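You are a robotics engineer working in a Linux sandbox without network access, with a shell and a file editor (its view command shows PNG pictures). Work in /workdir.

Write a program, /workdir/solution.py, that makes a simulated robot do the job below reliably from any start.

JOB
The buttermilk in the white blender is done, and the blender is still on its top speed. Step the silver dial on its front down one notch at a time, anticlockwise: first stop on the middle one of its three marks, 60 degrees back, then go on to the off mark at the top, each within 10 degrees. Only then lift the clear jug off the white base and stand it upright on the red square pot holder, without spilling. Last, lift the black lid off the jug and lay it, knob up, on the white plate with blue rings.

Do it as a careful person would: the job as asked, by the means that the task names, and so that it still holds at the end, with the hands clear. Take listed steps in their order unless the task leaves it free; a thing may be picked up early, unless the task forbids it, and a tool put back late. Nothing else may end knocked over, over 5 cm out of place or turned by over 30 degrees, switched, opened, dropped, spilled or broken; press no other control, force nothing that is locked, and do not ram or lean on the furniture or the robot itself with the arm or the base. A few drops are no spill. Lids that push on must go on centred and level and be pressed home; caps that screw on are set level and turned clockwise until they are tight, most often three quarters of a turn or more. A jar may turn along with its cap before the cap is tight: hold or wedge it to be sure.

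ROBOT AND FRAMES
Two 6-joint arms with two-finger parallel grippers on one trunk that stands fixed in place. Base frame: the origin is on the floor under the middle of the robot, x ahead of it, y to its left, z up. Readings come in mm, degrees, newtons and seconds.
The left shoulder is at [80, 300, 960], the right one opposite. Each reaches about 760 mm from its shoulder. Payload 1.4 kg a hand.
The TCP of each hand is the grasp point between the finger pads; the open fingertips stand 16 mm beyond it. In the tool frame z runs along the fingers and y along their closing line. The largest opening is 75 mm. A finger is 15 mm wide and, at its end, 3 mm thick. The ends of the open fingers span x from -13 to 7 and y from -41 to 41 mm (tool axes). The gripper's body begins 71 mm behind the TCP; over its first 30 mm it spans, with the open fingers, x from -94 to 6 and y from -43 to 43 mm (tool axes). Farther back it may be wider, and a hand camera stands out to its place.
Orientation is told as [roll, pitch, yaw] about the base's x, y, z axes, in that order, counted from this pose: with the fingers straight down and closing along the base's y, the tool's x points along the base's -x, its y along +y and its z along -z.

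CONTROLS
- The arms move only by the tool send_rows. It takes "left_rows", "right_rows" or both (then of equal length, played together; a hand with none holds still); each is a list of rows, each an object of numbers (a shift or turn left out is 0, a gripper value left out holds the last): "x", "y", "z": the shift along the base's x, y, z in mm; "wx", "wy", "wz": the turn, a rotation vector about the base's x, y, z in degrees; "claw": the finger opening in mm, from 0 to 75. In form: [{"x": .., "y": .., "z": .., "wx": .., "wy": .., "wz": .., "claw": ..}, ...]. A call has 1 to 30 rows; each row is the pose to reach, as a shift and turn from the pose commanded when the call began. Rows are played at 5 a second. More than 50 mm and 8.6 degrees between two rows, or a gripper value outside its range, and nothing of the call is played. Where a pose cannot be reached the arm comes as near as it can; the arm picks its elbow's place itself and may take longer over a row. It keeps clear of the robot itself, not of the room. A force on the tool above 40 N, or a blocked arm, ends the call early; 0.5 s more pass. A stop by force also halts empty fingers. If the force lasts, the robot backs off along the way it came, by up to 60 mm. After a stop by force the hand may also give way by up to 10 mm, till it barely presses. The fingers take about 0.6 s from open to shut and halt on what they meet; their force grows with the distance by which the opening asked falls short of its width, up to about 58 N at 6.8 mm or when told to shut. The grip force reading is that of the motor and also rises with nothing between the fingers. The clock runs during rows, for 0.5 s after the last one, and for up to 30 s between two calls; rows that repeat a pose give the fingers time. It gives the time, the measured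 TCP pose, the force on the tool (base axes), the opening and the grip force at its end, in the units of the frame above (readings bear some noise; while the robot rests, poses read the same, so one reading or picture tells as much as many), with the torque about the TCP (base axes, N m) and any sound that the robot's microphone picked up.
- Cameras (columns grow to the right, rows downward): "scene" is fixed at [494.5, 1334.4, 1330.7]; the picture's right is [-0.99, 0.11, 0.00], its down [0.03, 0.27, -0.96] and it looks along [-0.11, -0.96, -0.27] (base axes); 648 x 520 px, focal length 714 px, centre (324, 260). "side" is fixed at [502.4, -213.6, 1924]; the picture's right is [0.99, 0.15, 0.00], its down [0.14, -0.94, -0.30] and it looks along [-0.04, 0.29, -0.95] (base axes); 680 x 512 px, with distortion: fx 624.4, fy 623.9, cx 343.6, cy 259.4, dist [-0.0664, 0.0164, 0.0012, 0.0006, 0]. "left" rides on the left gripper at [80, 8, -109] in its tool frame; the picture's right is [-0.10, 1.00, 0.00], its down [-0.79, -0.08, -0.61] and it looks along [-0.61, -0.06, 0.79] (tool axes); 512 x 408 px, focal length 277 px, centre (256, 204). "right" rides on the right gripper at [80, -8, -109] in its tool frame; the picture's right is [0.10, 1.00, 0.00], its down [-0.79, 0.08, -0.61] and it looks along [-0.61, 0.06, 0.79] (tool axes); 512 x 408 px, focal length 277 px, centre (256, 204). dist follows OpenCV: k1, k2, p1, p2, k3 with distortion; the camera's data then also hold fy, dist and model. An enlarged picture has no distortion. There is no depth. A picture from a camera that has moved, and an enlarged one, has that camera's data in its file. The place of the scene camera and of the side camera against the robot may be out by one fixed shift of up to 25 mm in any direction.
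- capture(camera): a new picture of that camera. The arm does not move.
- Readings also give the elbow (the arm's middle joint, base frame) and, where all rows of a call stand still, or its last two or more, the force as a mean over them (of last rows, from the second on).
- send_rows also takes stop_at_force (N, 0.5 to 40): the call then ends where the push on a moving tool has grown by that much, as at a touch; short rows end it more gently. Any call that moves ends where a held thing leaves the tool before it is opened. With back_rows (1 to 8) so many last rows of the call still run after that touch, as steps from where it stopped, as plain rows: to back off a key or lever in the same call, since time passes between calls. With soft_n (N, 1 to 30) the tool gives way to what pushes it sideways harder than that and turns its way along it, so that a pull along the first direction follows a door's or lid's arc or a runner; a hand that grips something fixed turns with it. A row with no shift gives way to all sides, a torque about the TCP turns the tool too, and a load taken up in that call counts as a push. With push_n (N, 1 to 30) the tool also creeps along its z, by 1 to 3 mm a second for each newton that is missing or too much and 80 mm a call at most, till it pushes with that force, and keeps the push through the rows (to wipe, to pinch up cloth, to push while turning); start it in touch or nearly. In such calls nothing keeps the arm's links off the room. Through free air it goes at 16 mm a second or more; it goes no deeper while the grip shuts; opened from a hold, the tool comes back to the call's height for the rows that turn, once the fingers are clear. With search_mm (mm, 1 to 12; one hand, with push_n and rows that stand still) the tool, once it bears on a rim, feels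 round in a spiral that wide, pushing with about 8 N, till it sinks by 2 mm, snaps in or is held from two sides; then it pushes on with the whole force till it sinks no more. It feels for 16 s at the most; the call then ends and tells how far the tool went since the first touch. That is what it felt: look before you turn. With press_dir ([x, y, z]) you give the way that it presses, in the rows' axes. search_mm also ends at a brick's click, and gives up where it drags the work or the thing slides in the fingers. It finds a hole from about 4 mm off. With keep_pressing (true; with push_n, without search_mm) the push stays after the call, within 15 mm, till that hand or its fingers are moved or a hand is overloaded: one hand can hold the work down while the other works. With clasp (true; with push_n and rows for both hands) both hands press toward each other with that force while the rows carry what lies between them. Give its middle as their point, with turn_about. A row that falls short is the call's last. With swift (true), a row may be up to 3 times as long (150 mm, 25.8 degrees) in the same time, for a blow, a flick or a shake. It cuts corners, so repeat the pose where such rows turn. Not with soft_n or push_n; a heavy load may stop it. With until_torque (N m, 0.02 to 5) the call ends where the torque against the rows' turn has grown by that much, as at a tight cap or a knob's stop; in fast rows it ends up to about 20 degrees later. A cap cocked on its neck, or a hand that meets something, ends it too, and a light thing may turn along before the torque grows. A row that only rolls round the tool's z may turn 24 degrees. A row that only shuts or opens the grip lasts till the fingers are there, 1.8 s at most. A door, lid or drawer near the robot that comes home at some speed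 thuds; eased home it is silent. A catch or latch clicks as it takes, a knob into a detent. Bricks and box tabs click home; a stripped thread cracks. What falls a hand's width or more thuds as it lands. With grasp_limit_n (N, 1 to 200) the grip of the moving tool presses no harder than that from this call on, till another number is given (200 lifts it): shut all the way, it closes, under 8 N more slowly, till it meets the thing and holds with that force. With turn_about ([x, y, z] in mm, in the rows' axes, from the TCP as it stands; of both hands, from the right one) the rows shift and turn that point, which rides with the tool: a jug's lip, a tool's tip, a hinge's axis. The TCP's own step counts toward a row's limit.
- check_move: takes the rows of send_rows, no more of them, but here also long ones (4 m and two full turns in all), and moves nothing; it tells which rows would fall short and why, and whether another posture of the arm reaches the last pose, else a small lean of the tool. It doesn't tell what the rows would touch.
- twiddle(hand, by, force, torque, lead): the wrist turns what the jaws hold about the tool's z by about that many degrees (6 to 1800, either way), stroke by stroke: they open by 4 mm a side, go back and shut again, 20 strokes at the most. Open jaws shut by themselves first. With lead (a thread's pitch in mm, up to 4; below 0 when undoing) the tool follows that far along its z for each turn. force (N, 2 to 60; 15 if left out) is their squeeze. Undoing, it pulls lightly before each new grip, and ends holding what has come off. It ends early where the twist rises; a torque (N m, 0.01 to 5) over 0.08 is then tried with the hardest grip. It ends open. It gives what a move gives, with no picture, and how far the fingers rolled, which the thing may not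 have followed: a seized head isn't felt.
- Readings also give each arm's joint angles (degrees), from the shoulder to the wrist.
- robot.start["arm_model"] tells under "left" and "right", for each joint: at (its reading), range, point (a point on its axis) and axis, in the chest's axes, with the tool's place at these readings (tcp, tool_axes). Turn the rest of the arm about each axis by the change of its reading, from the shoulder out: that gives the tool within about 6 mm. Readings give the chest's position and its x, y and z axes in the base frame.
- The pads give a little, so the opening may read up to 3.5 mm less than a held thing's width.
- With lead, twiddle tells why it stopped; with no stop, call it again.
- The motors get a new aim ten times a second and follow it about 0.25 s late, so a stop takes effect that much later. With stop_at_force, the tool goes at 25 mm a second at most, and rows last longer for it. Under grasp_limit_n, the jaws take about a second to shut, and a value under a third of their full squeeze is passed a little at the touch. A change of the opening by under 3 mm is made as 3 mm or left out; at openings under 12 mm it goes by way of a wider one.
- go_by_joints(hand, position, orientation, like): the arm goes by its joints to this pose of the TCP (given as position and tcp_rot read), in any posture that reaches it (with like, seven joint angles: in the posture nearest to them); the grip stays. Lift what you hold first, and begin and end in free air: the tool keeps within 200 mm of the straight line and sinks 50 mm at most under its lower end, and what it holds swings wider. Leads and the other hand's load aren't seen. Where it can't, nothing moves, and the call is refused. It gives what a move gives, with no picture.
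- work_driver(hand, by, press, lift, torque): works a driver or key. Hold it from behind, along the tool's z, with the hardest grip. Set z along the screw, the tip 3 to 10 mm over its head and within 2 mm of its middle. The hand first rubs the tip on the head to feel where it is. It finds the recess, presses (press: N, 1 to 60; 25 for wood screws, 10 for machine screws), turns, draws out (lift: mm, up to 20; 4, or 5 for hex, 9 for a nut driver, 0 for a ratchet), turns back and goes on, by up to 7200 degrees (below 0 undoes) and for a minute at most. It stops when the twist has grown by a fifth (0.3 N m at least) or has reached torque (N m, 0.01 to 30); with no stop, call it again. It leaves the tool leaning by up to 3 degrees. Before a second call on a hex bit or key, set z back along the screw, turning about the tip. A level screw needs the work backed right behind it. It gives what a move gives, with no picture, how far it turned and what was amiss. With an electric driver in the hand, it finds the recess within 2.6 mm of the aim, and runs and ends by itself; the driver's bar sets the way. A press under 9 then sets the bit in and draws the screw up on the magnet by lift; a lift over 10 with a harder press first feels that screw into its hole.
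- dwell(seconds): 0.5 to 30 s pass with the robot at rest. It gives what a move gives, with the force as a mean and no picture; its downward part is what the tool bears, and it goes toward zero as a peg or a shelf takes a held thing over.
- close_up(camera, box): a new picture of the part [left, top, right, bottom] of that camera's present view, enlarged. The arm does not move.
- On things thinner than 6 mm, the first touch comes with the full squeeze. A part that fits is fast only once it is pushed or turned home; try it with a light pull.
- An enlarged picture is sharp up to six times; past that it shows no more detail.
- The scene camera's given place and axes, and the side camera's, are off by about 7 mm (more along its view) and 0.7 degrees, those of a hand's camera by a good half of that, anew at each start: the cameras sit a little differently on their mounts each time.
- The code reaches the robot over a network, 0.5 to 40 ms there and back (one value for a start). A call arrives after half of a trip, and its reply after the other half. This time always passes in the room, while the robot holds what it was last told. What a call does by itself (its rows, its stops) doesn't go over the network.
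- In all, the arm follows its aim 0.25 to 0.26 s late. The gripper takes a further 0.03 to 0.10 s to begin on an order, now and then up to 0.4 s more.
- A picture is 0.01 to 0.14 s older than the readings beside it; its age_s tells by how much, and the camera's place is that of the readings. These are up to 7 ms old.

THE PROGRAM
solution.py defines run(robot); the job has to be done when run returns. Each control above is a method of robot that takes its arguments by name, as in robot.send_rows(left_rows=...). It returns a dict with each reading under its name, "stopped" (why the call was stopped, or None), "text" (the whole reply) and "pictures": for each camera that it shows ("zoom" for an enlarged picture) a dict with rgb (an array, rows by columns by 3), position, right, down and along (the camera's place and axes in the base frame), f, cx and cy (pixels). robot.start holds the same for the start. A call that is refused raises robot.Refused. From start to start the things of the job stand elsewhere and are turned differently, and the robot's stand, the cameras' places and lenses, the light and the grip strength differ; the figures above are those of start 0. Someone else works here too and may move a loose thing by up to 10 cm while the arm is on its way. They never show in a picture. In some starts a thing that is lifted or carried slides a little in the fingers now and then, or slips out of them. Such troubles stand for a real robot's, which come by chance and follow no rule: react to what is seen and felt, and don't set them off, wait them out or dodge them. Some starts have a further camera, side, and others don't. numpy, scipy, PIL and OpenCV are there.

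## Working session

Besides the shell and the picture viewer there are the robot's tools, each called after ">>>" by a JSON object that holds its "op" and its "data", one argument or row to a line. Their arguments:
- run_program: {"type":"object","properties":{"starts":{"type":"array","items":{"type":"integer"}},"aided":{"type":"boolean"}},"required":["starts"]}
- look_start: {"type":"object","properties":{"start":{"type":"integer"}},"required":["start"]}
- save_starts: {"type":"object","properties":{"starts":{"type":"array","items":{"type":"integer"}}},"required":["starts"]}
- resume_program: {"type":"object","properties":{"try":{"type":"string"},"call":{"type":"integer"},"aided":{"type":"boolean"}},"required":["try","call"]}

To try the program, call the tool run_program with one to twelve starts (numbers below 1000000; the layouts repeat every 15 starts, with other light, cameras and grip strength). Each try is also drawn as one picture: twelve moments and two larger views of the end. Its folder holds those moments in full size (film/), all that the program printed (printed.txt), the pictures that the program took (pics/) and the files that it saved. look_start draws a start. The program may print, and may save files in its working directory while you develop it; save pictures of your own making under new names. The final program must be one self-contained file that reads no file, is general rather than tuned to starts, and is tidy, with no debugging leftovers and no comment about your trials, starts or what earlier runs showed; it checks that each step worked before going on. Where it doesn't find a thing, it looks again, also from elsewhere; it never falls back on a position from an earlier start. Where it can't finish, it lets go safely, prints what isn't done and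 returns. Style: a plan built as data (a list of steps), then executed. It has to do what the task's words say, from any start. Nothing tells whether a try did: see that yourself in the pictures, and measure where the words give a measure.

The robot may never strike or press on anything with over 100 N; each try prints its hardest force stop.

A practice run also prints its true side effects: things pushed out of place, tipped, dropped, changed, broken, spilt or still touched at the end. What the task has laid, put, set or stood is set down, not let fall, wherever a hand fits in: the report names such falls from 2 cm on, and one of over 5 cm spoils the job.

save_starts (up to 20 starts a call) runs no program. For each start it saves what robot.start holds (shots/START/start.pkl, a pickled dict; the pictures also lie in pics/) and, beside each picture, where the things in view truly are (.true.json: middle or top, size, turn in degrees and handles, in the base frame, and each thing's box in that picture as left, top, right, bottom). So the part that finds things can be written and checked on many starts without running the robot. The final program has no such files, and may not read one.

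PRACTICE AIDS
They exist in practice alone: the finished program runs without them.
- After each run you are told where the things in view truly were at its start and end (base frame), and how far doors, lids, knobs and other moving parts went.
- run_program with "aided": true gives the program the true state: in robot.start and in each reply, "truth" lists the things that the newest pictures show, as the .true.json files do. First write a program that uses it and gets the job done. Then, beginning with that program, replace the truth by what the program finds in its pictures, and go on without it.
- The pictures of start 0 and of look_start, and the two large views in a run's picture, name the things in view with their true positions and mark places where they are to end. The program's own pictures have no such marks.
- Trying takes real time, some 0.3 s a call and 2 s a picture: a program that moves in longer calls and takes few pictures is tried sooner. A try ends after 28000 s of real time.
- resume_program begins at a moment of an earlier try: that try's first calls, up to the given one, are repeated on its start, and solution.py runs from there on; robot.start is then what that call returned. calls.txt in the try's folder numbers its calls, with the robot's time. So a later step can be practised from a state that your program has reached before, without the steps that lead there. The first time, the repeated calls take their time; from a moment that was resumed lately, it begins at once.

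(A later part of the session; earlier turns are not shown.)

```bash
cd /workdir && cat src/d_arm.py
```

```text
# ---------------------------------------------------------------- arms

JOINT_STIFFNESS = np.array([80, 80, 80, 10, 10, 10.0])  # N m per radian
USEFUL_ELBOW = (20, 162)
HELD_UP = 35  # a lag behind the aim that friction alone does not explain
WIDE_OPEN = 75


class Chain:
    """An arm's six joints."""

    def __init__(self, model, chest):
        moving = np.linalg.norm(model["axis"], axis=1) > 0.5
        self.rest, self.limits, points, axes = (np.array(model[key], float)[moving]
                                                for key in ("at", "range", "point", "axis"))
        self.points, self.axes = chest.at(points), axes @ chest.turn.T
        turn = Rotation.from_matrix(chest.turn @ np.transpose(model["tool_axes"])).as_matrix()
        self.tool = Pose(chest.at(model["tcp"]), turn)

    def forward(self, angles):
        """The tool's pose, with a point and the direction of each joint's axis."""
        link, points, axes = upright((0, 0, 0)), [], []
        for point, axis, change in zip(self.points, self.axes, angles - self.rest):
            points.append(link.at(point))
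            axes.append(link.turn @ unit(axis))
            link = link.swung(points[-1], axes[-1] * change)
        return Pose(link.at(self.tool.place), link.turn @ self.tool.turn), np.array(points), np.array(axes)

    def solve(self, goal):
        """The angles that come nearest to the goal, and by how much they miss it."""
        angles = self.rest
        for _ in range(40):
            tool, points, axes = self.forward(angles)
            miss = np.r_[tool.gap_to(goal)] * [1, 1, 1, 3, 3, 3]
            if np.abs(miss).max() < 0.05:
                break
            slopes = np.c_[np.radians(np.cross(axes, tool.place - points)), 3 * axes]
            change = np.linalg.solve(slopes @ slopes.T + 0.05 * np.eye(6), slopes @ miss)
            angles = np.clip(angles + change * min(1, 20 / np.abs(change).max()), *self.limits.T)
        return angles, np.linalg.norm(miss)

    def margin(self, *goals):
        """The least room that any joint has left at these goals; below zero if out of reach."""
        def room(angles, miss):
            return min(*(angles - self.limits[:, 0]), *(self.limits[:, 1] - angles),
                       angles[2] - USEFUL_ELBOW[0], USEFUL_ELBOW[1] - angles[2]) - miss
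        return min(room(*self.solve(goal)) for goal in goals)

    def braced(self, goal, mass_centre, weight):
        """The pose to command so that the soft joints, under this load, sag to the goal."""
        angles, _ = self.solve(goal)
        tool, points, axes = self.forward(angles)
        torques = np.cross(axes, tool.at(mass_centre) - points) @ UP * weight / 1000
        return self.forward(angles + np.degrees(torques / JOINT_STIFFNESS))[0]


class Arm:
    """One arm with its gripper and camera. aim is the pose last commanded."""

    def __init__(self, robot, readings, side):
        self.robot, self.readings, self.side = robot, readings, side
        chest = Pose(np.array(readings["chest position"]), np.transpose(readings["chest axes"]))
        self.chain = Chain(readings["arm_model"][side], chest)
        self.shoulder = self.chain.points[1]
        self.aim = self.pose
        self.lens = Lens(readings["pictures"][side], self.pose)
        self.finger_pictures = [readings["pictures"][side]["rgb"]]

    @property
    def pose(self):
        return Pose(np.array(self.readings[self.side + "_position"], float),
                    tool_turn(*self.readings[self.side + "_tcp_rot"]))

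    @property
    def opening(self):
        return self.readings[self.side + "_grip_width"]

    @property
    def gripping(self):
        return self.readings[self.side + "_finger_force"] > 5

    def order(self, control, aim, **arguments):
        try:
            reply = control(**arguments)
        except self.robot.Refused as refusal:
            raise Trouble(f"the {self.side} arm refused: {refusal}") from refusal
        self.readings.update(reply)
        self.aim = self.pose if reply["stopped"] else aim
        if reply["stopped"]:
            raise Trouble(f"the {self.side} arm stopped: {reply['stopped']}")

    def play(self, aims, claw=None, **options):
        grip = {} if claw is None else {"claw": float(claw)}
        for first in range(0, len(aims), 30):
            part = aims[first:first + 30]
            rows = [dict(zip(("x", "y", "z", "wx", "wy", "wz"), np.r_[self.aim.gap_to(aim)].tolist()), **grip)
                    for aim in part]
            self.order(self.robot.send_rows, part[-1], **{self.side + "_rows": rows}, **options)

    def move(self, goal, claw=None, pace=35):
        self.play(self.aim.path_to(goal, pace, 7), claw)

    def reach(self, goal, stride=30):
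        """Go to the goal in strides, each making up for what the soft joints have fallen short by."""
        for waypoint in self.pose.path_to(goal, stride, 15) + [goal] * 3:
            shift, spin = self.pose.gap_to(waypoint)
            if np.linalg.norm(shift) > 1.5 or np.linalg.norm(spin) > 0.8:
                self.move(self.aim.moved(shift, spin), pace=15)
            require(np.linalg.norm(self.aim.place - self.pose.place) < HELD_UP, f"the {self.side} hand is held up")

    def leap(self, aim):
        """Go by the joints, which unlike rows bears any lag behind the aim."""
        self.order(self.robot.go_by_joints, aim, hand=self.side, position=aim.place.tolist(),
                   orientation=tool_angles(aim.turn).tolist(), like=self.readings[self.side + "_joint angles"])

    def wait(self, seconds):
        self.order(self.robot.dwell, self.aim, seconds=seconds)

    def grip(self, force, width, name):
        self.play([self.aim] * 2, 0, grasp_limit_n=force)
        require(abs(self.opening - width) < 5, f"the fingers missed the {name}")

    def release(self, claw):
        self.play([self.aim] * 3, claw)

    def back_off(self):
        self.move(self.aim.moved(-65 * self.aim.turn[:, 2]), pace=15)

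    def facing(self, eye, point):
        """The tool's pose that puts its camera at eye, with the point in the part clear of the fingers."""
        sight = np.subtract(point, eye)
        pitch = np.degrees(np.arcsin(unit(sight)[2])) + 75
        turn = tool_turn(0, -pitch, heading(sight))
        return Pose(np.array(eye) - turn @ self.lens.place, turn)

    def look(self):
        picture = self.robot.capture(camera=self.side)["pictures"][self.side]
        if self.opening > WIDE_OPEN - 0.5 and len(self.finger_pictures) < 4:
            self.calibrate(picture)
        return View(picture, self.pose, self.lens, self.opening)

    def calibrate(self, picture):
        """Find the camera's true place from the fingertips, the one thing dark in all pictures."""
        self.finger_pictures.append(picture["rgb"])
        self.lens.error = np.zeros(3)
        view = View({**picture, "rgb": np.max(self.finger_pictures, 0)}, self.pose, self.lens, None)
        fit = locate(view, fingertips(WIDE_OPEN), [self.pose], (10, 10, 10), (0, 0, 0), 2)
        if fit.support > 0.5:
            self.lens.error = -self.pose.own(fit.pose.place)

    def zoom(self, points, margin):
        """An enlarged view of these points and so many mm round them."""
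        local = self.pose.own(np.vstack(points))
        pixels = self.lens.project(local)
        border = margin * self.lens.focal / np.linalg.norm(local - self.lens.place, axis=1, keepdims=True)
        low, high = (pixels - border).min(0), (pixels + border).max(0)
        half = self.lens.size / 2 * np.clip(((high - low) / self.lens.size).max(), 1 / 6, 0.99)
        middle = np.clip((low + high) / 2, half, self.lens.size - half)
        reply = self.robot.close_up(camera=self.side, box=np.r_[middle - half, middle + half].astype(int).tolist())
        return View(reply["pictures"]["zoom"], self.pose, self.lens, self.opening)
```

```bash
cd /workdir && sed -n 1,330p src/e_job.py
```

```text
# ---------------------------------------------------------------- finding and watching

COUNTER = 800
SURE, LIKELY = 0.7, 0.55

# A thing on the counter, the hand that looks for it, and its lookouts as (eye, point looked at).
Landmark = namedtuple("Landmark", "name shape yaws sway least side lookouts")
THE_BLENDER = Landmark("blender", BLENDER, (0,), (5, 5, 10), SURE, "right", [
    ((270, -100, 1020), (620, -60, 900)), ((280, -250, 1060), (660, -120, 900)), ((280, -10, 1060), (660, 0, 900))])
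THE_POT_HOLDER = Landmark("pot holder", POT_HOLDER, (0, 30, 60), (6, 6, 20), SURE, "left", [
    ((230, 370, 1070), (510, 110, 810)), ((240, 340, 1130), (520, -30, 810)), ((240, 380, 1130), (540, 260, 810))])
THE_PLATE = Landmark("plate", PLATE, (0,), (6, 6, 0), SURE, "right", [
    ((300, -160, 1100), (340, 350, 810)), ((280, -130, 1160), (440, 400, 810)), ((300, -130, 1160), (270, 400, 810))])
THE_FALLEN_LID = Landmark("lid", LID, (0,), (8, 8, 0), LIKELY, "left", [
    ((220, 400, 1070), (370, 320, 810)), ((230, 370, 1070), (450, 190, 810)), ((230, 300, 1070), (440, 430, 810))])


class Astray(Trouble):
    """A thing is not, or no longer, where it should be."""


def scan(view, landmark):
    """The best fit of the landmark on all the counter that this view shows."""
    cells = np.array(list(product(range(250, 850, 100), range(-400, 601, 100), [COUNTER])), float)
    guesses = [upright(cell, yaw) for cell in cells[view.shows(cells + 30 * UP)] for yaw in landmark.yaws]
    return locate(view, landmark.shape, guesses, (56, 56, 56), landmark.sway, 8)


def search_for(arm, landmark):
    """Look from one lookout after another. Gives the landmark's pose and where it was seen from."""
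    for eye, point in landmark.lookouts:
        arm.leap(arm.facing(eye, point))
        arm.wait(0.5)
        pose, support = scan(arm.look(), landmark)
        if support > landmark.least:
            return pose, eye
    raise Trouble(f"the {landmark.name} is nowhere to be seen")


def seek(arm, shape, guesses, sway, viewpoints, claw):
    """Look near the guesses from one viewpoint after another. Gives the pose, or None."""
    for viewpoint in viewpoints:
        arm.move(viewpoint, claw)
        view = arm.look()
        pose, support = surest(locate(view, shape, [guess], (40, 40, 40), sway, 4) for guess in guesses)
        if support > LIKELY:
            return pose
    return None


def sight(view, name, shape, guess, spread, sway, step=4):
    """A closer fit of a thing that has been found before."""
    pose, support = locate(view, shape, [guess], spread, sway, step)
    require(support > LIKELY, f"the {name} is not where it was seen")
    return pose


class Watch:
    """A hand that keeps its camera on the landmark on which the other hand sets something down."""

    def __init__(self, arm, landmark):
        self.arm, self.landmark = arm, landmark
        self.find()

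    def find(self):
        arm, landmark = self.arm, self.landmark
        self.pose, eye = search_for(arm, landmark)
        arm.leap(arm.facing(eye, self.pose.place + 25 * UP))
        arm.wait(0.5)
        self.pose = sight(arm.zoom(self.rim, 30), landmark.name, landmark.shape, self.pose, (24, 24, 24), landmark.sway)

    @property
    def rim(self):
        return self.pose.at(self.landmark.shape[0].points)

    @property
    def frame(self):
        """The landmark's place, with axes that are level as the landmark shows the counter to be."""
        return Pose(self.pose.place, rotation(lean_of(self.pose)))

    def confirm(self, view):
        pose, support = locate(view, self.landmark.shape, [self.pose], (12, 12, 0), (0, 0, self.landmark.sway[2]), 4)
        if support < SURE:
            raise Astray(f"the {self.landmark.name} has been moved")
        self.pose = pose

    def spot(self, cargo, guesses, landed):
        """The cargo's pose against the landmark, near one of the guesses. None if it does not show."""
        def seated(guess):
            return Pose(level(guess.place) + UP * (cargo.seat + cargo.radius * np.hypot(*guess.turn[:2, 2])), guess.turn)
        shape, spread = (cargo.standing, (24, 24, 2)) if landed else (cargo.hanging, (40, 40, 40))
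        guesses = [self.frame.carrying(seated(guess) if landed else guess) for guess in guesses]
        view = self.arm.zoom([*self.rim, *guesses[0].at(lathe((cargo.radius, 0), (cargo.radius, 35)))], 35)
        sway = 3 + len(guesses)
        pose, support = surest(locate(view, shape, [guess], spread, (sway, sway, 0), 4) for guess in guesses)
        body = lathe((cargo.radius + 6, -5), (cargo.radius + 21, 200))
        view.cover((pose if support > LIKELY else guesses[0]).at(body))
        self.confirm(view)
        return self.frame.seeing(pose) if support > LIKELY else None


# ---------------------------------------------------------------- carrying

Cargo = namedtuple("Cargo", [
    "name",
    "hanging", "standing", "radius",  # what the watching hand sees of it
    "weight", "mass_centre",          # in N, and in its own frame
    "width", "claw",                  # of the part gripped, and the opening that lets it go
    "droop",                          # how far its load rolls the hand beyond the readings
    "pace", "lift",                   # the longest step of its carry, and the carry's height
    "seat",                           # its foot's height over the counter at the end
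    "heights",                        # where its way down pauses for a look
    "touch"])                         # the lag that tells of its landing
THE_JUG = Cargo("jug", COLLAR, COLLAR, radius=50, weight=9.6, mass_centre=JUG_MASS_CENTRE, width=16, claw=38,
                droop=2, pace=25, lift=70, seat=POT_HOLDER_TOP, heights=(110, 45), touch=26)
THE_LID = Cargo("lid", LID_FOOT, LID_TOP, radius=70, weight=1.0, mass_centre=20 * UP, width=50, claw=WIDE_OPEN,
                droop=0, pace=200, lift=45, seat=PLATE_WELL, heights=(45, 25), touch=9)

FULL_GRIP, HINGE_GRIP = 200, 10
RIGHTS_ITSELF = 15  # a lean from which the jug settles on its foot when it is let go


class Carry:
    """A thing in a hand. Places are those of its foot; swing is the hand's yaw since it gripped."""

    def __init__(self, arm, cargo, pose):
        arm.grip(FULL_GRIP, cargo.width, cargo.name)
        self.arm, self.cargo, self.pose = arm, cargo, pose
        self.grasp = arm.pose
        self.hang = self.stance = self.grasp.seeing(pose)  # in the tool frame: as it is, and stood upright
        self.foot = self.hang.place
        self.tilt = np.zeros(3)
        self.aim = upright(pose.place)
        self.lags = []

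    @property
    def place(self):
        return self.arm.pose.at(self.foot)

    @property
    def lean(self):
        return self.aim.turn @ self.tilt

    @property
    def leaning(self):
        return np.linalg.norm(self.tilt) > RIGHTS_ITSELF

    @property
    def held(self):
        return self.arm.opening > self.cargo.width / 2

    @property
    def lag(self):
        """How far above its aim the thing hangs in free air."""
        return np.mean(self.lags) if self.lags else 0.0

    def tool_for(self, aim, droop=0.0):
        turn = aim.turn @ rotation(self.pose.turn[:, 0] * droop) @ self.grasp.turn
        return Pose(aim.place - turn @ self.foot, turn)

    def move(self, tool):
        self.arm.move(tool)

    def inspect(self):
        """The lid hangs under the fingers, where it cannot lean."""

    def postures(self):
        """The poses that the thing may have."""
        return [upright(self.place)]

    def seen_as(self, pose):
        """Take in the other hand's sight of it. Gives its place in the terms of that sight."""
        return pose.place

    def bear(self, aim, share=1.0):
        """Aim the hand so that, with this share of the thing's weight on it, the thing is at aim."""
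        tool = self.tool_for(aim, share * self.cargo.droop)
        self.move(self.arm.chain.braced(tool, self.hang.at(self.cargo.mass_centre), share * self.cargo.weight))
        self.aim = aim
        if abs(self.arm.opening - self.cargo.width) > 4:
            self.arm.wait(1)
        require(self.held, f"the {self.cargo.name} slipped out of the fingers")

    def go(self, place, swing=None):
        """Carry it in short steps. The arm's friction leaves it within a band about each aim."""
        goal = Pose(place - UP * self.lag, self.aim.turn if swing is None else yawed(swing))
        for aim in self.aim.path_to(goal, self.cargo.pace, 8):
            self.bear(aim)
            if self.place[2] > self.pose.place[2] + 15:
                self.lags.append(self.place[2] - aim.place[2])

    def take_weight(self):
        for share in (0.45, 0.9):
            self.bear(self.aim, share)

    def rise(self):
        """Go up till the foot is well clear of where the thing stood."""
        top = self.pose.place[2] + self.cargo.lift
        self.go(level(self.aim.place) + UP * top)
        for _ in range(9):
            self.inspect()
            if self.place[2] > top - self.cargo.touch:
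                return
            self.bear(self.aim.moved(20 * UP))
        raise Trouble(f"the {self.cargo.name} does not come up")

    def land(self):
        """Lower it till the hand no longer follows its aim."""
        for _ in range(24):
            self.bear(self.aim.moved(-UP * self.cargo.touch / 3))
            if self.place[2] - self.aim.place[2] > self.lag + self.cargo.touch:
                return
        raise Trouble(f"the {self.cargo.name} meets nothing to stand on")

    def let_go(self):
        """Hand over the weight and open. Gives the thing's pose."""
        for share in (0.5, 0.0):
            self.bear(Pose(self.place, self.aim.turn), share)
        rest = Pose(self.place, self.aim.turn @ self.grasp.turn @ self.stance.turn)
        self.arm.release(self.cargo.claw)
        return rest


class JugCarry(Carry):
    """The jug hangs beside the fingers, and leans if it slips. foot is then where its foot will be
    once it is tipped back over its lowest edge."""

    def __init__(self, arm, pose):
        super().__init__(arm, THE_JUG, pose)
        self.looks = self.hang.carrying(upright(HANDLE_GRIP))

    def move(self, tool):
        self.arm.leap(tool)

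    def inspect(self):
        """See whether the jug has slipped in the fingers, and if so roughly how it hangs now."""
        tool, view = self.arm.pose, self.arm.look()
        unchanged = locate(view, HELD_JUG, [tool.carrying(self.looks)], (4, 4, 4), (3, 3, 3), 4).support
        if unchanged > 0.5:
            return
        gripped = Pose(tool.at((0, 0, -10)), tool.turn @ self.grasp.turn.T @ self.pose.turn)
        guesses = [gripped.moved(spin=tool.turn[:, 1] * pitch).carrying(upright(-15 * UP, yaw))
                   for pitch in range(-40, 71, 10) for yaw in range(-90, 61, 15)]
        pose, support = locate(view, HELD_JUG, guesses, (15, 15, 25), (10, 10, 10))
        if support > max(LIKELY, unchanged + 0.2):
            self.looks = tool.seeing(pose)
            self.rehang(pose.carrying(upright(-HANDLE_GRIP)))

    def rehang(self, pose):
        tool, before = self.arm.pose, self.place
        stood = stood_up(pose, self.cargo.radius)
        self.hang, self.foot = tool.seeing(pose), tool.own(stood.place)
        self.stance = Pose(stood.at(pose.own(tool.place)), tool.turn).seeing(stood)
        self.tilt = self.aim.turn.T @ lean_of(pose)
        self.aim = self.aim.moved(self.place - before)

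    def hinged(self, spin):
        return self.arm.pose.carrying(self.hang).swung(self.arm.pose.place, spin)

    def relean(self, lean):
        self.rehang(self.hinged(-lean_of(self.hinged(np.zeros(3)))).swung(self.arm.pose.place, lean))

    def postures(self):
        if not self.tilt.any():
            return super().postures()
        return [self.hinged(self.arm.pose.turn[:, 1] * pitch) for pitch in (0, -10, 10, -20, 20)]

    def seen_as(self, pose):
        if not self.tilt.any():
            return super().seen_as(pose)
        self.relean(lean_of(pose))
        return stood_up(pose, self.cargo.radius).place

    def tip_back(self):
        """With its edge on the ground, draw its handle over, the loosened fingers serving as a hinge."""
        angle = np.linalg.norm(self.lean)
        pressed = Pose(self.place - 10 * UP, self.aim.turn)
        self.bear(pressed, 0.3)
        self.arm.grip(HINGE_GRIP, self.cargo.width, "handle")
        for lean in np.linspace(self.lean, self.lean * 5 / angle, int(angle / 5) + 1)[1:]:
            self.relean(lean)
            self.bear(pressed, 0.3)
        self.arm.grip(FULL_GRIP, self.cargo.width, "handle")


# ---------------------------------------------------------------- the job

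DIAL_TOLERANCE = 5
HANDLE_DEPTH = 25  # how far behind the TCP the handle is held, where the fingers are broad
ON_TARGET, WELL_ON = 18, 25  # how far from the middle a thing may be, in the hand and let go
ATTEMPTS = 4


class Job:
    """The steps. What a hand has found is kept in terms of that hand's own readings."""

    def __init__(self, robot):
        readings = dict(robot.start)
        self.arms = {side: Arm(robot, readings, side) for side in ("left", "right")}
        self.left, self.right = self.arms.values()
        self.blender = self.jug = self.lid = self.watch = self.carry = None
        self.target = None  # the watched landmark's place, for the hand that carries

    def rest(self, *sides):
        for side in sides:
            arm = self.arms[side]
            arm.move(Pose(np.array([340, np.sign(arm.shoulder[1]) * 320, 1110]), tool_turn(0, -30, 0)), WIDE_OPEN)

    def find_blender(self):
        if self.blender is None:
            self.blender, _ = search_for(self.right, THE_BLENDER)

    # The dial

    def read_dial(self):
        view = self.right.zoom([self.blender.at(DIAL.place)], 62)
        self.blender = sight(view, "dial", DISC, self.blender, (24, 24, 24), (0, 0, 0))
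        angle, clarity = dial_angle(view, self.blender)
        require(clarity > 2, "the dial cannot be read")
        return angle

    def dial_grasp(self, roll, distance=0):
        tool = Pose(self.blender.at(DIAL.at((4, 0, 21 + distance))), self.blender.turn @ tool_turn(0, -57, 0))
        return tool.swung(self.blender.at(DIAL.place), self.blender.turn @ DIAL_AXIS * roll)

    def turn_dial(self, mark):
        arm = self.right
        arm.move(self.dial_grasp(0, 75), 55)
        excess = np.clip(self.read_dial() - mark, -65, 65)
        if abs(excess) <= DIAL_TOLERANCE:
```

```bash
cd /workdir && sed -n 330,700p src/e_job.py; cat src/z_dev.py
```

```text
        if abs(excess) <= DIAL_TOLERANCE:
            return
        arm.reach(self.dial_grasp(excess / 2, 45))
        self.read_dial()
        arm.reach(self.dial_grasp(excess / 2), 8)
        arm.grip(25, 33, "dial")
        centre, axis = self.blender.at(DIAL.place), self.blender.turn @ DIAL_AXIS
        arm.play([arm.aim.swung(centre, -axis * angle) for angle in np.linspace(0, excess, 14)[1:]])
        arm.release(55)
        arm.move(arm.aim.moved(-55 * axis), pace=15)

    def check_dial(self, mark):
        self.right.wait(2)
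        require(abs(self.read_dial() - mark) <= DIAL_TOLERANCE, "the dial is off its mark")

    # Taking the jug and the lid

    def find_jug(self):
        if self.jug is None:
            self.jug = Pose(self.blender.at(BASE_HEIGHT * UP), self.blender.turn)
        guesses = [self.jug.moved(spin=UP * yaw) for yaw in (-15, 0, 15)]
        viewpoints = [Pose(self.jug.at(place), self.jug.turn @ tool_turn(0, -70, 0))
                      for place in ((-150, -120, 120), (-170, -170, 170), (-190, -80, 150))]
        pose = seek(self.right, JUG, guesses, (2, 2, 10), viewpoints, THE_JUG.claw)
        require(pose is not None, "the jug is nowhere to be seen")
        self.jug = pose

    def handle_grasp(self, pitch, distance=0):
        return Pose(self.jug.at(HANDLE_GRIP + (HANDLE_DEPTH - distance, 0, 0)), self.jug.turn @ tool_turn(0, -pitch, 5))

    def take_jug(self):
        arm = self.right
        pitch = max((85, 90), key=lambda pitch: min(5, arm.chain.margin(self.handle_grasp(pitch).moved(70 * UP))))
        arm.reach(self.handle_grasp(pitch, 66 + HANDLE_DEPTH))
        self.jug = sight(arm.look(), "handle", HANDLE_BEND, self.jug, (4, 18, 18), (1, 0.5, 0), 3)
        arm.reach(self.handle_grasp(pitch, 31 + HANDLE_DEPTH), 12)
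        self.jug = sight(arm.look(), "handle", HANDLE_BEND, self.jug, (3, 8, 8), (0, 0, 0), 2)
        arm.reach(self.handle_grasp(pitch), 8)
        self.carry = JugCarry(arm, self.jug)

    def knob_grasp(self, pitch, back=0, up=0):
        yaw = heading(self.lid.place - self.left.shoulder)
        turn = self.lid.turn @ tool_turn(0, -pitch, yaw)
        corner = self.lid.at(yawed(yaw) @ (-back, 0, KNOB_FOOT + 1.5 + up))
        return Pose(corner - turn @ FINGER_CORNER, turn)

    def knob_pitch(self):
        def room(pitch):
            return min(8, self.left.chain.margin(self.knob_grasp(pitch, up=55)))
        return max((35, 40, 45, 50, 55), key=room)

    def seek_lid(self):
        pitch = self.knob_pitch()
        viewpoints = [self.knob_grasp(pitch, 90, 75), self.knob_grasp(pitch - 12, 50, 90)]
        return seek(self.left, LID, [self.lid], (5, 5, 0), viewpoints, WIDE_OPEN)

    def find_lid(self):
        """Look where the lid was left, and failing that all over the counter."""
        pose = self.seek_lid()
        if pose is None:
            self.rest("left")
            self.lid, _ = search_for(self.left, THE_FALLEN_LID)
            pose = self.seek_lid()
        require(pose is not None, "the lid is nowhere to be seen")
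        self.lid = pose

    def take_lid(self):
        arm, pitch = self.left, self.knob_pitch()
        arm.reach(self.knob_grasp(pitch, 30, 25))
        self.lid = sight(arm.look(), "lid", LID, self.lid, (15, 15, 15), (2, 2, 0), 3)
        arm.reach(self.knob_grasp(pitch, 0, 8), 10)
        self.lid = sight(arm.look(), "lid", LID, self.lid, (6, 6, 6), (1, 1, 0), 2)
        arm.reach(self.knob_grasp(pitch), 4)
        self.carry = Carry(arm, THE_LID, self.lid)

    # Carrying and setting down

    def watch_over(self, landmark):
        self.watch = Watch(self.arms[landmark.side], landmark)
        self.target = level(self.watch.pose.place) + COUNTER * UP

    def relate_to_blender(self):
        """Put the target in the right hand's terms, by way of the blender that both hands see."""
        seen, support = scan(self.left.look(), THE_BLENDER)
        offset = seen.own(self.watch.pose.place) if support > SURE else self.blender.own(self.target)
        self.target = self.blender.at(level(offset))

    def best_swing(self):
        """The swing that leaves most room to the joints, and between the hand and the blender."""
        carry, arm = self.carry, self.carry.arm
        natural = heading(self.target - arm.shoulder) - heading(carry.pose.place - arm.shoulder)

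        def merit(swing):
            tool = carry.tool_for(upright(self.target + carry.cargo.seat * UP, swing))
            above = tool.moved(UP * (carry.place - self.target))
            tool = tool.moved(tool.turn @ (carry.foot - carry.stance.place))
            room = min(12, arm.chain.margin(tool, tool.moved(-60 * tool.turn[:, 2]), above))
            if carry.cargo is THE_JUG:
                gaps = np.linalg.norm((tool.at(HAND_CORNERS) - self.blender.place)[:, :2], axis=1) - BASE_RADIUS
                room = min(room, (gaps.min() - 10) / 3)
            return room - abs(swing - natural) / 15
        return max(range(-60, 81, 10), key=merit)

    def carry_over(self):
        carry = self.carry
        carry.rise()
        carry.go(level(self.target) + UP * (carry.pose.place[2] + carry.cargo.lift), self.best_swing())

    def lift(self):
        self.carry.take_weight()
        self.carry_over()

    def measure(self, landed=False):
        """The cargo's offset from its seat, as the watching hand sees it."""
        carry = self.carry
        carry.arm.wait(0.5)
        carry.inspect()
        pose = self.watch.spot(carry.cargo, [pose.moved(-self.target) for pose in carry.postures()], landed)
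        if pose is not None:
            offset = carry.seen_as(pose)
            self.target = carry.place - offset
        return carry.place - self.target - carry.cargo.seat * UP

    def lower(self):
        carry, cargo = self.carry, self.carry.cargo
        self.watch.confirm(self.watch.arm.zoom(self.watch.rim, 30))
        for height in cargo.heights + cargo.heights[-1:] * 3:
            carry.go(self.target + UP * (cargo.seat + height))
            miss = level(self.measure())
            if height == cargo.heights[-1] and np.linalg.norm(miss) < 8:
                break
        carry.bear(carry.aim.moved(-miss))
        carry.land()
        for _ in range(ATTEMPTS):
            if np.linalg.norm(self.measure(landed=True)) > ON_TARGET:
                raise Astray(f"the {cargo.name} has come down beside its place")
            if not carry.leaning:
                return
            carry.tip_back()
        raise Trouble(f"the {cargo.name} cannot be stood up")

    def set_down(self):
        """Bring the cargo down on the landmark, and follow the landmark if it is moved meanwhile."""
        for _ in range(ATTEMPTS):
            try:
                return self.lower()
            except Astray as trouble:
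                print(f"Looking again: {trouble}.")
            self.carry.rise()
            before = self.watch.pose.place
            self.watch.find()
            self.target = self.target + level(self.watch.pose.place - before)
            self.carry_over()
        raise Trouble(f"the {self.carry.cargo.name} does not come to rest on the {self.watch.landmark.name}")

    def leave(self, pose):
        """Note where the hand has left its cargo."""
        if self.carry.cargo is THE_JUG:
            self.jug = pose
        else:
            self.lid = pose
        self.carry = None

    def release(self):
        arm = self.carry.arm
        self.leave(self.carry.let_go())
        arm.back_off()

    def check_placed(self, cargo):
        pose = self.watch.spot(cargo, [upright((0, 0, 0))], landed=True)
        require(pose is not None and np.linalg.norm(level(pose.place)) < WELL_ON,
                f"the {cargo.name} is not squarely on the {self.watch.landmark.name}")
        if cargo is THE_JUG:
            top = self.watch.frame.at(pose.place + LID_SEAT * UP)
            self.lid = upright(level(top) + UP * (COUNTER + cargo.seat + LID_SEAT))

    # After trouble

    def put_down(self):
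        """Free the hand that carries. What has slipped out is expected at the nearer end of its way."""
        carry = self.carry
        if carry is None:
            return
        seat = Pose(self.target + carry.cargo.seat * UP, carry.aim.turn @ carry.pose.turn)
        gone, to_go = (np.linalg.norm(level(end.place - carry.place)) for end in (carry.pose, seat))
        if not carry.held:
            return self.leave(carry.pose if gone < to_go else seat)
        if gone > ON_TARGET:
            self.carry_over()
            carry.go(seat.place + UP * carry.cargo.heights[-1])
        carry.land()
        if carry.leaning:
            carry.tip_back()
        self.release()

    def withdraw(self):
        for arm in self.arms.values():
            if arm.gripping:
                arm.release(min(WIDE_OPEN, arm.opening + 20))
            arm.back_off()
        self.blender = None


PLAN = [
    ("raise the hands", [(Job.rest, "left", "right")]),
    ("turn the dial to its middle mark", [(Job.find_blender,), (Job.turn_dial, 60), (Job.check_dial, 60)]),
    ("turn the dial to the off mark", [(Job.find_blender,), (Job.turn_dial, 0), (Job.check_dial, 0)]),
    ("stand the jug on the pot holder", [
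        (Job.find_blender,), (Job.watch_over, THE_POT_HOLDER), (Job.relate_to_blender,), (Job.find_jug,),
        (Job.take_jug,), (Job.lift,), (Job.set_down,), (Job.release,), (Job.check_placed, THE_JUG)]),
    ("lay the lid on the plate", [
        (Job.rest, "right"), (Job.watch_over, THE_PLATE), (Job.find_lid,),
        (Job.take_lid,), (Job.lift,), (Job.set_down,), (Job.release,), (Job.check_placed, THE_LID)]),
    ("take the hands clear", [(Job.rest, "left", "right")]),
]
RECOVERY = [(Job.put_down,), (Job.withdraw,), (Job.rest, "left", "right")]


def attempt(job, steps):
    try:
        for step, *arguments in steps:
            step(job, *arguments)
    except Trouble as trouble:
        print(f"Trouble: {trouble}.")
        return False
    return True


def accomplish(job, steps):
    """Try the steps a few times; after each trouble the hands are freed and drawn away."""
    for _ in range(ATTEMPTS):
        if attempt(job, steps):
            return True
        if not any(attempt(job, RECOVERY) for _ in range(ATTEMPTS)):
            break
    return False


def run(robot):
    job = Job(robot)
    for index, (_, steps) in enumerate(PLAN):
        if not accomplish(job, steps):
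            print("Not done: " + "; ".join(goal for goal, _ in PLAN[index:]) + ".")
            return
    print("Done.")
# ---------------------------------------------------------------- dev only
import pickle, traceback, time, builtins, os
np.set_printoptions(suppress=True, precision=1, linewidth=220)
_LOG, _FITS, _STATE = [], [], {}
def dbg(*a): open('dbg.txt', 'a').write(' '.join(map(str, a)) + '\n')
def print(*a): builtins.print(*a); dbg('PRINT', *a)
class _Spy:
    def __init__(s, r): s.r = r; s.start = r.start; s.Refused = r.Refused; s.last = dict(r.start)
    def __getattr__(s, name):
        def call(**kw):
            r = getattr(s.r, name)(**kw); s.last.update(r); _LOG.append((name, _STATE.get('step', ''), kw, dict(r)))
            h = kw.get('hand') or kw.get('camera') or ('left' if 'left_rows' in kw else 'right' if 'right_rows' in kw else None)
            L = s.last; line = f"[{len(_LOG)}] t={L['clock']} {name} {h or ''}"
            if h in ('left', 'right') and 'camera' not in kw:
                line += f" p={L[h+'_position']} r={L[h+'_tcp_rot']} F={L[h+'_wrist_force']} w={L[h+'_grip_width']} g={L[h+'_finger_force']} q={np.array(L[h+'_joint angles'])[[0,1,3,4,5,6]]}"
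                c = _STATE['job'].carry if 'job' in _STATE else None
                if c is not None and c.arm.side == h: line += f" foot={Pose(np.array(L[h+'_position']), tool_turn(*L[h+'_tcp_rot'])).at(c.foot)}"
            line += ' '.join([''] + [l for l in r['text'].split('\n') if 'heard' in l.lower()]) + (f" STOPPED {r['stopped']}" if r['stopped'] else '')
            if _STATE.get('reach'): line += f" to_go {_STATE['reach'][1].place - L[h+'_position']}"
            dbg(line)
            tr = r.get('truth')
            if tr and 'camera' in kw:
                for t in (tr['things'] if isinstance(tr, dict) else tr):
                    if t['name'] in ('blender jug', 'blender lid', 'pot holder', 'dinner plate', 'mixer grinder speed dial'):
                        dbg('      TRUE', t['name'], t['centre'], 'tilt', t.get('tilt'), 'yaw', t.get('yaw'), 'z', t.get('foot_top_z'), t.get('now', ''), t.get('handles', ''))
            return r
        return call
_NAMES = {id(v): k for k, v in list(globals().items()) if isinstance(v, list) and v and isinstance(v[0], Part)}
_locate, _view_init, _dial_angle = locate, View.__init__, dial_angle
def _vi(self, picture, tool, lens, opening):
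    _view_init(self, picture, tool, lens, opening); self.rgb = picture['rgb']; self.call = len(_LOG); self.opening = opening
View.__init__ = _vi
def locate(view, shape, guesses, spread, sway, step=5.0):
    t = time.time(); s = _locate(view, shape, guesses, spread, sway, step); name = _NAMES.get(id(shape), 'TIPS')
    if s.pose is not None:
        d = s.pose.place - guesses[0].place if len(guesses) == 1 else ''
        dbg(f"    fit {name} {s.support:.2f} at {s.pose.place} moved {d} rot {rotation_vector(s.pose.turn) if name != 'TIPS' else -guesses[0].own(s.pose.place)} {time.time()-t:.1f}s")
        _FITS.append(dict(call=view.call, name=name, pose=tuple(s.pose), support=s.support, guesses=[tuple(g) for g in guesses], spread=spread, sway=sway, step=step, error=view.lens.error.copy(), tool=tuple(view.tool), opening=view.opening, stage=_STATE.get('step')))
    return s
def dial_angle(view, blender):
    a = _dial_angle(view, blender); dbg('    dial', np.array(a)); return a
def _traced(f):
    def g(job, *a):
        _STATE.update(step=f.__name__, job=job); dbg('==', f.__name__, *[getattr(x, 'name', x) for x in a]); return f(job, *a)
    return g
PLAN = [(goal, [(_traced(s[0]), *s[1:]) for s in steps]) for goal, steps in PLAN]
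RECOVERY = [(_traced(s[0]), *s[1:]) for s in RECOVERY]
_reach = Arm.reach
def reach(a, goal, stride=30):
    _STATE['reach'] = (a, goal); _reach(a, goal, stride); _STATE['reach'] = None
    dbg(f'    reached miss {a.pose.place - goal.place} lag {a.aim.place - a.pose.place}')
Arm.reach = reach
_bear, _rehang = Carry.bear, JugCarry.rehang
def bear(c, aim, *a):
    _bear(c, aim, *a); dbg(f"      aim {aim.place} lag {c.place - aim.place}")
Carry.bear = bear
def rehang(c, pose):
    _rehang(c, pose); dbg(f"    REHANG lean {c.lean} |{np.linalg.norm(c.lean):.0f}| place {c.place} tcp in jug {c.hang.own(np.zeros(3))} pivot {c.arm.pose.turn @ (c.foot - c.stance.place)}")
JugCarry.rehang = rehang
_run = run
def run(robot):
    spy = _Spy(robot)
    try: _run(spy)
    except Exception: print(traceback.format_exc())
    pickle.dump((dict(robot.start), _LOG), open('log.pkl', 'wb')); pickle.dump(_FITS, open('fits.pkl', 'wb'))
def replay(path, n):
    """Feed the first n logged replies, then go live (for resume_program)."""
    global run
    inner = run
    def run(robot):
        st, log = pickle.load(open(path + '/log.pkl', 'rb')); k = [0]
        class R:
            start = st; Refused = robot.Refused
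            def __getattr__(s, name):
                def call(**kw):
                    if k[0] < n:
                        e = log[k[0]]; k[0] += 1; assert e[0] == name, (k[0], e[0], name); return e[3]
                    return getattr(robot, name)(**kw)
                return call
        inner(R())
```

```bash
cd /workdir && cat src/c_vision.py; cat x6.py; cat xb.sh; cat k1.py
```

```text
# ---------------------------------------------------------------- vision

Sighting = namedtuple("Sighting", "pose support")


class View:
    """A hand camera's picture, with the part that the hand's own gripper hides."""

    def __init__(self, picture, tool, lens, opening):
        self.eye = picture["position"] + tool.turn @ lens.error
        self.axes = np.array([picture["right"], picture["down"], picture["along"]])
        self.focal = picture["f"]
        self.centre = np.array([picture["cx"], picture["cy"]])
        self.tool, self.lens = tool, lens
        self.hidden = lens.mask(opening)
        rgb = cv2.GaussianBlur(picture["rgb"].astype(np.float32), (0, 0), 0.7)
        most, least = rgb.max(2), rgb.min(2)
        redness = (rgb[..., 0] - rgb[..., 1:].max(2)) / (rgb.sum(2) + 30)
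        self.layers = np.stack([most + 1.5 * (most - least), least, 1000 * np.clip(redness - 0.04, 0, 0.1)])
        self.size = np.array(rgb.shape[1::-1])
        self.covered = np.zeros(rgb.shape[:2], np.uint8)

    def project(self, points):
        local = (points - self.eye) @ self.axes.T
        return self.focal * local[..., :2] / np.maximum(local[..., 2:], 1.0) + self.centre

    def scale(self, point):
        """Pixels per mm at this point."""
        return self.focal / max((point - self.eye) @ self.axes[2], 40.0)

    def cover(self, points):
        """Leave out what lies behind the convex body with these corners."""
        cv2.fillConvexPoly(self.covered, cv2.convexHull(self.project(points).astype(np.int32)), 1)

    def shows(self, points):
        pixels = np.clip(self.project(points), 0, self.size - 1).astype(int)
        inside = ((pixels > 2) & (pixels < self.size - 3)).all(-1)
        whole = np.clip(self.lens.project(self.tool.own(points)), 0, self.lens.size - 1).astype(int)
        return inside & ~self.hidden[whole[..., 1], whole[..., 0]] & (self.covered[pixels[..., 1], pixels[..., 0]] == 0)

    def read(self, layer, pixels, order=1):
        layer = np.broadcast_to(layer, pixels.shape[:-1])
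        return map_coordinates(self.layers, [layer, pixels[..., 1] - 0.5, pixels[..., 0] - 0.5],
                               order=order, mode="nearest")

    def contrast(self, edges, pixels, reach, order=1):
        """The step across each edge, the expected way round: plain, and relative to the light."""
        inner, outer = pixels - edges.normals * reach, pixels + edges.normals * reach
        inside, outside = self.read(edges.layers, inner, order), self.read(edges.layers, outer, order)
        step = edges.signs * (inside - outside)
        return step, step / (np.abs(inside) + np.abs(outside) + 30)


Edges = namedtuple("Edges", "points normals layers signs")


def border(view, part, pose):
    """The corners of a part's outline, in order, in the thing's own frame."""
    if part.kind == "band":
        (radius, _, bottom), (_, _, top) = part.points
        eye = pose.own(view.eye)
        angles = np.radians(heading(eye)) + np.linspace(-1, 1, 21) * np.arccos(
            min(1.0, radius / np.hypot(*eye[:2])))
        arc = radius * np.c_[np.cos(angles), np.sin(angles), np.zeros(21)]
        return np.r_[arc + UP * bottom, arc[::-1] + UP * top]
    pixels = view.project(pose.at(part.points)).astype(np.float32)
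    return part.points[cv2.convexHull(pixels, returnPoints=False)[:, 0]]


def outline(view, shape, pose, spacing):
    """Evenly spaced points on the shape's outline, with their outward normals in the picture."""
    borders = [border(view, part, pose) for part in shape]
    polygons = [view.project(pose.at(corners)).astype(np.float32) for corners in borders]
    columns = []
    for part, corners, polygon in zip(shape, borders, polygons):
        sides = np.roll(corners, -1, 0) - corners
        lengths = np.linalg.norm(sides, axis=1) + 1e-6
        ends = np.cumsum(lengths)
        along = np.arange(spacing / 2, ends[-1], spacing)
        index = np.searchsorted(ends, along)
        points = corners[index] + sides[index] * (1 - (ends[index] - along) / lengths[index])[:, None]
        normals = (np.roll(polygon, -1, 0) - polygon)[index][:, ::-1] * [1, -1]
        normals /= np.linalg.norm(normals, axis=1, keepdims=True) + 1e-9
        normals *= np.sign(cv2.contourArea(polygon, oriented=True))
        keep = np.ones(len(points), bool) if part.keep is None else part.keep(points)
        beside = view.project(pose.at(points)) + normals
        for other, cover in zip(shape, polygons):
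            if other is not part and other.kind == part.kind == "solid":
                keep &= np.array([cv2.pointPolygonTest(cover, tuple(p), False) < 0 for p in beside], bool)
        columns.append((points[keep], normals[keep], np.full(keep.sum(), part.layer),
                        np.full(keep.sum(), part.sign)))
    return Edges(*map(np.concatenate, zip(*columns)))


def search(view, shape, pose, spread, step, count):
    """The best few places, within a box of this half size, for the outline to lie on edges."""
    edges = outline(view, shape, pose, 1.8 * step)
    shifts = np.array(list(product(*(np.arange(-(half // step), half // step + 1) * step for half in spread))))
    shifts = shifts @ pose.turn.T
    points = pose.at(edges.points) + shifts[:, None]
    shown = view.shows(points)
    _, strength = view.contrast(edges, view.project(points), 0.8 * step * view.scale(pose.place), 0)
    scores = (np.clip(strength / 0.2, -0.5, 1) * shown).sum(1) / (shown.sum(1) + 0.25 * len(edges.points) + 1)
    found = []
    for _ in range(count):
        best = np.argmax(scores)
        found.append(Sighting(pose.moved(shifts[best]), scores[best]))
        scores = np.where(np.linalg.norm(shifts - shifts[best], axis=1) > 2.9 * step, scores, -1)
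    return found


def refine(view, shape, pose, prior, leeway, reach):
    """Pull the outline onto the nearest edges. leeway: how far shift and turn may leave the prior."""
    frame = np.kron(np.eye(2), prior.turn)
    stiffness = frame @ np.diag(np.maximum(leeway, 1e-3) ** -2.0) @ frame.T
    support = 0.0
    for window in reach * np.linspace(1, 0.25, 14):
        scale = view.scale(pose.place)
        edges = outline(view, shape, pose, reach / 2)
        total = len(edges.points)
        edges = Edges(*(column[view.shows(pose.at(edges.points))] for column in edges))
        if len(edges.points) < 20:
            return Sighting(pose, 0.0)
        pixels = view.project(pose.at(edges.points))
        width = max(2.5, window * scale)
        offsets = np.linspace(-width, width, 41)
        probes = pixels + offsets[:, None, None] * edges.normals
        step, strength = np.mean([view.contrast(edges, probes, max(1.0, gap * scale))
                                  for gap in (0.4, 1.0, 2.0)], 0)
        best = np.argmax(step * np.exp(-0.4 * (offsets[:, None] / width) ** 2), 0)
        misses, strength = offsets[best], strength[best, np.arange(len(best))]
        weights = np.clip(strength / 0.15, 0, 1) ** 2 / (1 + (2.5 * misses / width) ** 2) ** 2
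        weights *= 12 / len(misses) / max(0.5, 0.3 * scale) ** 2
        slopes = np.stack([((view.project(pose.moved(nudge[:3], nudge[3:]).at(edges.points)) - pixels)
                            * edges.normals).sum(1) for nudge in np.eye(6)], 1)
        change = np.linalg.solve(slopes.T * weights @ slopes + stiffness,
                                 slopes.T * weights @ misses + stiffness @ np.r_[pose.gap_to(prior)])
        pose = pose.moved(change[:3], change[3:])
        found = (strength > 0.06) & (np.abs(misses) < max(1.5, 1.2 * scale))
        support = found.sum() / max(len(found), 0.45 * total)
    return Sighting(pose, support)


def surest(sightings):
    return max(sightings, key=lambda sighting: sighting.support, default=Sighting(None, 0.0))


def locate(view, shape, guesses, spread, sway, step=5.0):
    """The best fit near any of the guesses: within spread (mm) and about sway (degrees) of it."""
    tries = [(sighting, guess) for guess in guesses for sighting in search(view, shape, guess, spread, step, 3)]
    tries.sort(key=lambda entry: -entry[0].support)
    return surest(refine(view, shape, sighting.pose, guess, np.r_[spread, sway], 1.3 * step)
                  for sighting, guess in tries[:5])


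def dial_angle(view, blender):
    """How far clockwise from the off mark the dial's blade points, and how plainly it shows."""
    def read(angles, along, across, height):
        turn = np.radians(angles)[:, None, None]
        up = along * np.cos(turn) - across * np.sin(turn)
        right = along * np.sin(turn) + across * np.cos(turn)
        points = np.stack([up, -right, np.full(up.shape, height)], -1)
        return view.read(WHITE, view.project(blender.at(DIAL.at(points))))

    tilts = np.arange(-12, 12.1, 0.5)
    along, across = np.meshgrid(np.arange(24, 32.1, 0.5), np.arange(-3, 3.1, 0.5))
    ink = sum((read(tilts + mark, along, across, 0) * np.exp(-(across / 2.5) ** 2)).mean((1, 2))
              for mark in (0, 60, 120))
    angles = np.arange(-30, 150, 0.5)
    along, across = np.meshgrid(np.arange(-15, 15.1, 0.5), np.arange(-7, 7.1, 0.25))
    profiles = np.log(read(angles, along, across, BLADE_HEIGHT) + 20).mean(2)
    lines = (np.diff(profiles) ** 2).sum(1)
    best = np.argmax(lines)
    rivals = lines[np.abs((angles - angles[best] + 90) % 180 - 90) > 15]
    return angles[best] - tilts[np.argmax(ink)], lines[best] / rivals.max()




# ---- experiment: deep grasps under a weak grip
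def truth_jug(r):
    tr = r.get('truth'); T = {t['name']: t for t in (tr['things'] if isinstance(tr, dict) else tr or [])}
    if 'blender jug' not in T or 'blender lid' not in T or not T['blender jug'].get('handles'): return None
    c = np.array(T['blender jug']['centre']); L = np.array(T['blender lid']['centre']) - c; H = np.array(T['blender jug']['handles'][0]) - c
    a = unit(L + 25 / 83 * H); h = H - 24 * a; h = unit(h - (h @ a) * a)
    return Pose(c - 103 * a - 25 * h, np.array([np.cross(-h, a), -h, a]).T)
def report(job, tag):
    a = job.right; g = truth_jug(_LOG[-1][3])
    if g is None or tag in ('up90', 'shaken'): g = truth_jug(a.robot.capture(camera='right'))
    if g is None: dbg('X', tag, 'unseen'); return 99
    rel = (job.carry.aim.turn.T if job.carry else np.eye(3)) @ g.turn; s = stood_up(Pose(g.place, rel), 50)
    dbg(f"X {tag:7s} [{len(_LOG)}] tilt {np.linalg.norm(lean_of(g)):.0f} rel lean {np.round(lean_of(Pose(g.place, rel))[:2])} yaw {heading(s.turn[:,0]):.0f} low z {stood_up(g, 50).place[2]:.0f} tcp {np.round(g.own(a.pose.place))} w {a.opening} g {a.readings['right_finger_force']} rot {np.round(rotation_vector(a.pose.turn @ tool_turn(0,-90,0).T))}")
    return np.linalg.norm(lean_of(g))
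def trial(job, depth, z, yaw, pitch, force, lean):
    arm = job.right; job.find_jug(); dbg('X --- depth', depth, 'z', z, 'yaw', yaw, 'pitch', pitch, 'force', force, 'lean', lean)
    def grasp(dist):
        turn = job.jug.turn @ tool_turn(0, -pitch, yaw)
        return Pose(job.jug.at((0, -108, z)) + turn[:, 2] * depth - dist * unit(level(turn[:, 2])), turn)
    arm.reach(grasp(66 + depth))
    job.jug = sight(arm.look(), "handle", HANDLE_BEND, job.jug, (4, 18, 18), (1, 0.5, 0), 3)
    arm.reach(grasp(31 + depth), 12)
    job.jug = sight(arm.look(), "handle", HANDLE_BEND, job.jug, (3, 8, 8), (0, 0, 0), 2)
    arm.move(arm.aim, 29)
    arm.reach(grasp(0), 8)
    arm.play([arm.aim] * 6, 0, grasp_limit_n=force); report(job, 'grip')
    real = Arm.grip; Arm.grip = lambda *a: None
    c = job.carry = JugCarry(arm, job.jug); Arm.grip = real
    def bear(aim, share=1.0):
        tool = arm.chain.braced(c.tool_for(aim, share * 2), c.hang.at(JUG_MASS_CENTRE), share * 9.6); c.aim = aim
        for _ in range(3):
            try: return arm.leap(tool)
            except Trouble as t: dbg('X stop', str(t)[40:90])
    for share in (.45, .9): bear(c.aim, share)
    base = c.pose.place; L = rotation(lean)
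    def go(place, turn):
        for aim in c.aim.path_to(Pose(place, turn), 20, 6): bear(aim)
    for h in (20, 45, 70, 90, 110):
        go(base + UP * h, rotation(np.array(lean) * min(1, h / 45)))
        if report(job, f'up{h}') > 55: return
    for d in ((-25, 0, 90), (0, 0, 115), (-25, 20, 90), (0, 0, 90)): bear(Pose(base + d, L))
    arm.wait(3); report(job, 'shaken')
def trials(job):
    V = VARIANTS_; trial(job, *V[int(os.getcwd().split('start')[-1])])
PLAN = [('x', [(_traced(s[0]), *s[1:]) for s in [(Job.rest, 'left', 'right'), (Job.find_blender,), (trials,)]])]
def accomplish(job, steps): return attempt(job, steps)
#!/bin/bash
# ./xb.sh file 'sed expr'
./build.sh dev >/dev/null; sed "$2" $1 >> solution.py; python3 -c "import solution"
import pickle,json,glob,numpy as np
from solution import *
np.set_printoptions(suppress=True,precision=0,linewidth=200)
def layout(s):
    T={}
    for f in glob.glob(f'shots/{s}/pics/*.true.json'):
        t=json.load(open(f)); t=t['things'] if isinstance(t,dict) else t
        for x in t: T[x['name']]=x
    return np.array(T['blender lid']['centre'][:2]+[800.]),np.array(T['pot holder']['centre'][:2]+[811.])
st=pickle.load(open('shots/0/start.pkl','rb'))
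chest=Pose(np.array(st['chest position']),np.transpose(st['chest axes'])); ch=Chain(st['arm_model']['right'],chest)
def grasp(a,yaw=0):
    turn=tool_turn(0,-90-a,yaw); d=24+.62*a
    return Pose(np.array([0,-108,112.])+turn[:,2]*d,turn)
def q(jug,a):
    g=grasp(a); tool=jug.carrying(g); ang,miss=ch.solve(tool)
    if miss>1: return None
    t,p,ax=ch.forward(ang); tq=np.cross(ax,jug.at(JUG_MASS_CENTRE)-p)@UP*9.6/1000
    return ang+np.degrees(tq/JOINT_STIFFNESS),ang,tool
if __name__=='__main__':
  for s in range(15):
    B,P=layout(s); out=[]
    for sw in (0,20,40,60,80):
        row=[]
        for h in (0,60,120,200):
            best=-99
            for a in range(-15,45,1):
                r=q(upright(P+UP*h,sw),a)
                if r is None or r[0][3]<-86 or abs(r[0][4]-90)>85: continue
                best=a
            row.append(best)
        tool=upright(P,sw).carrying(grasp(10)); gap=np.linalg.norm((tool.at(HAND_CORNERS)-B)[:,:2],axis=1).min()-85
        out.append(f'{sw}:{np.array(row)} g{gap:.0f}')
    base=max([a for a in range(-15,45) if (r:=q(upright(B+UP*150),a)) is not None and r[0][3]>-86],default=-99)
    print(s,B[:2],P[:2],'base',base,' '.join(out))
```

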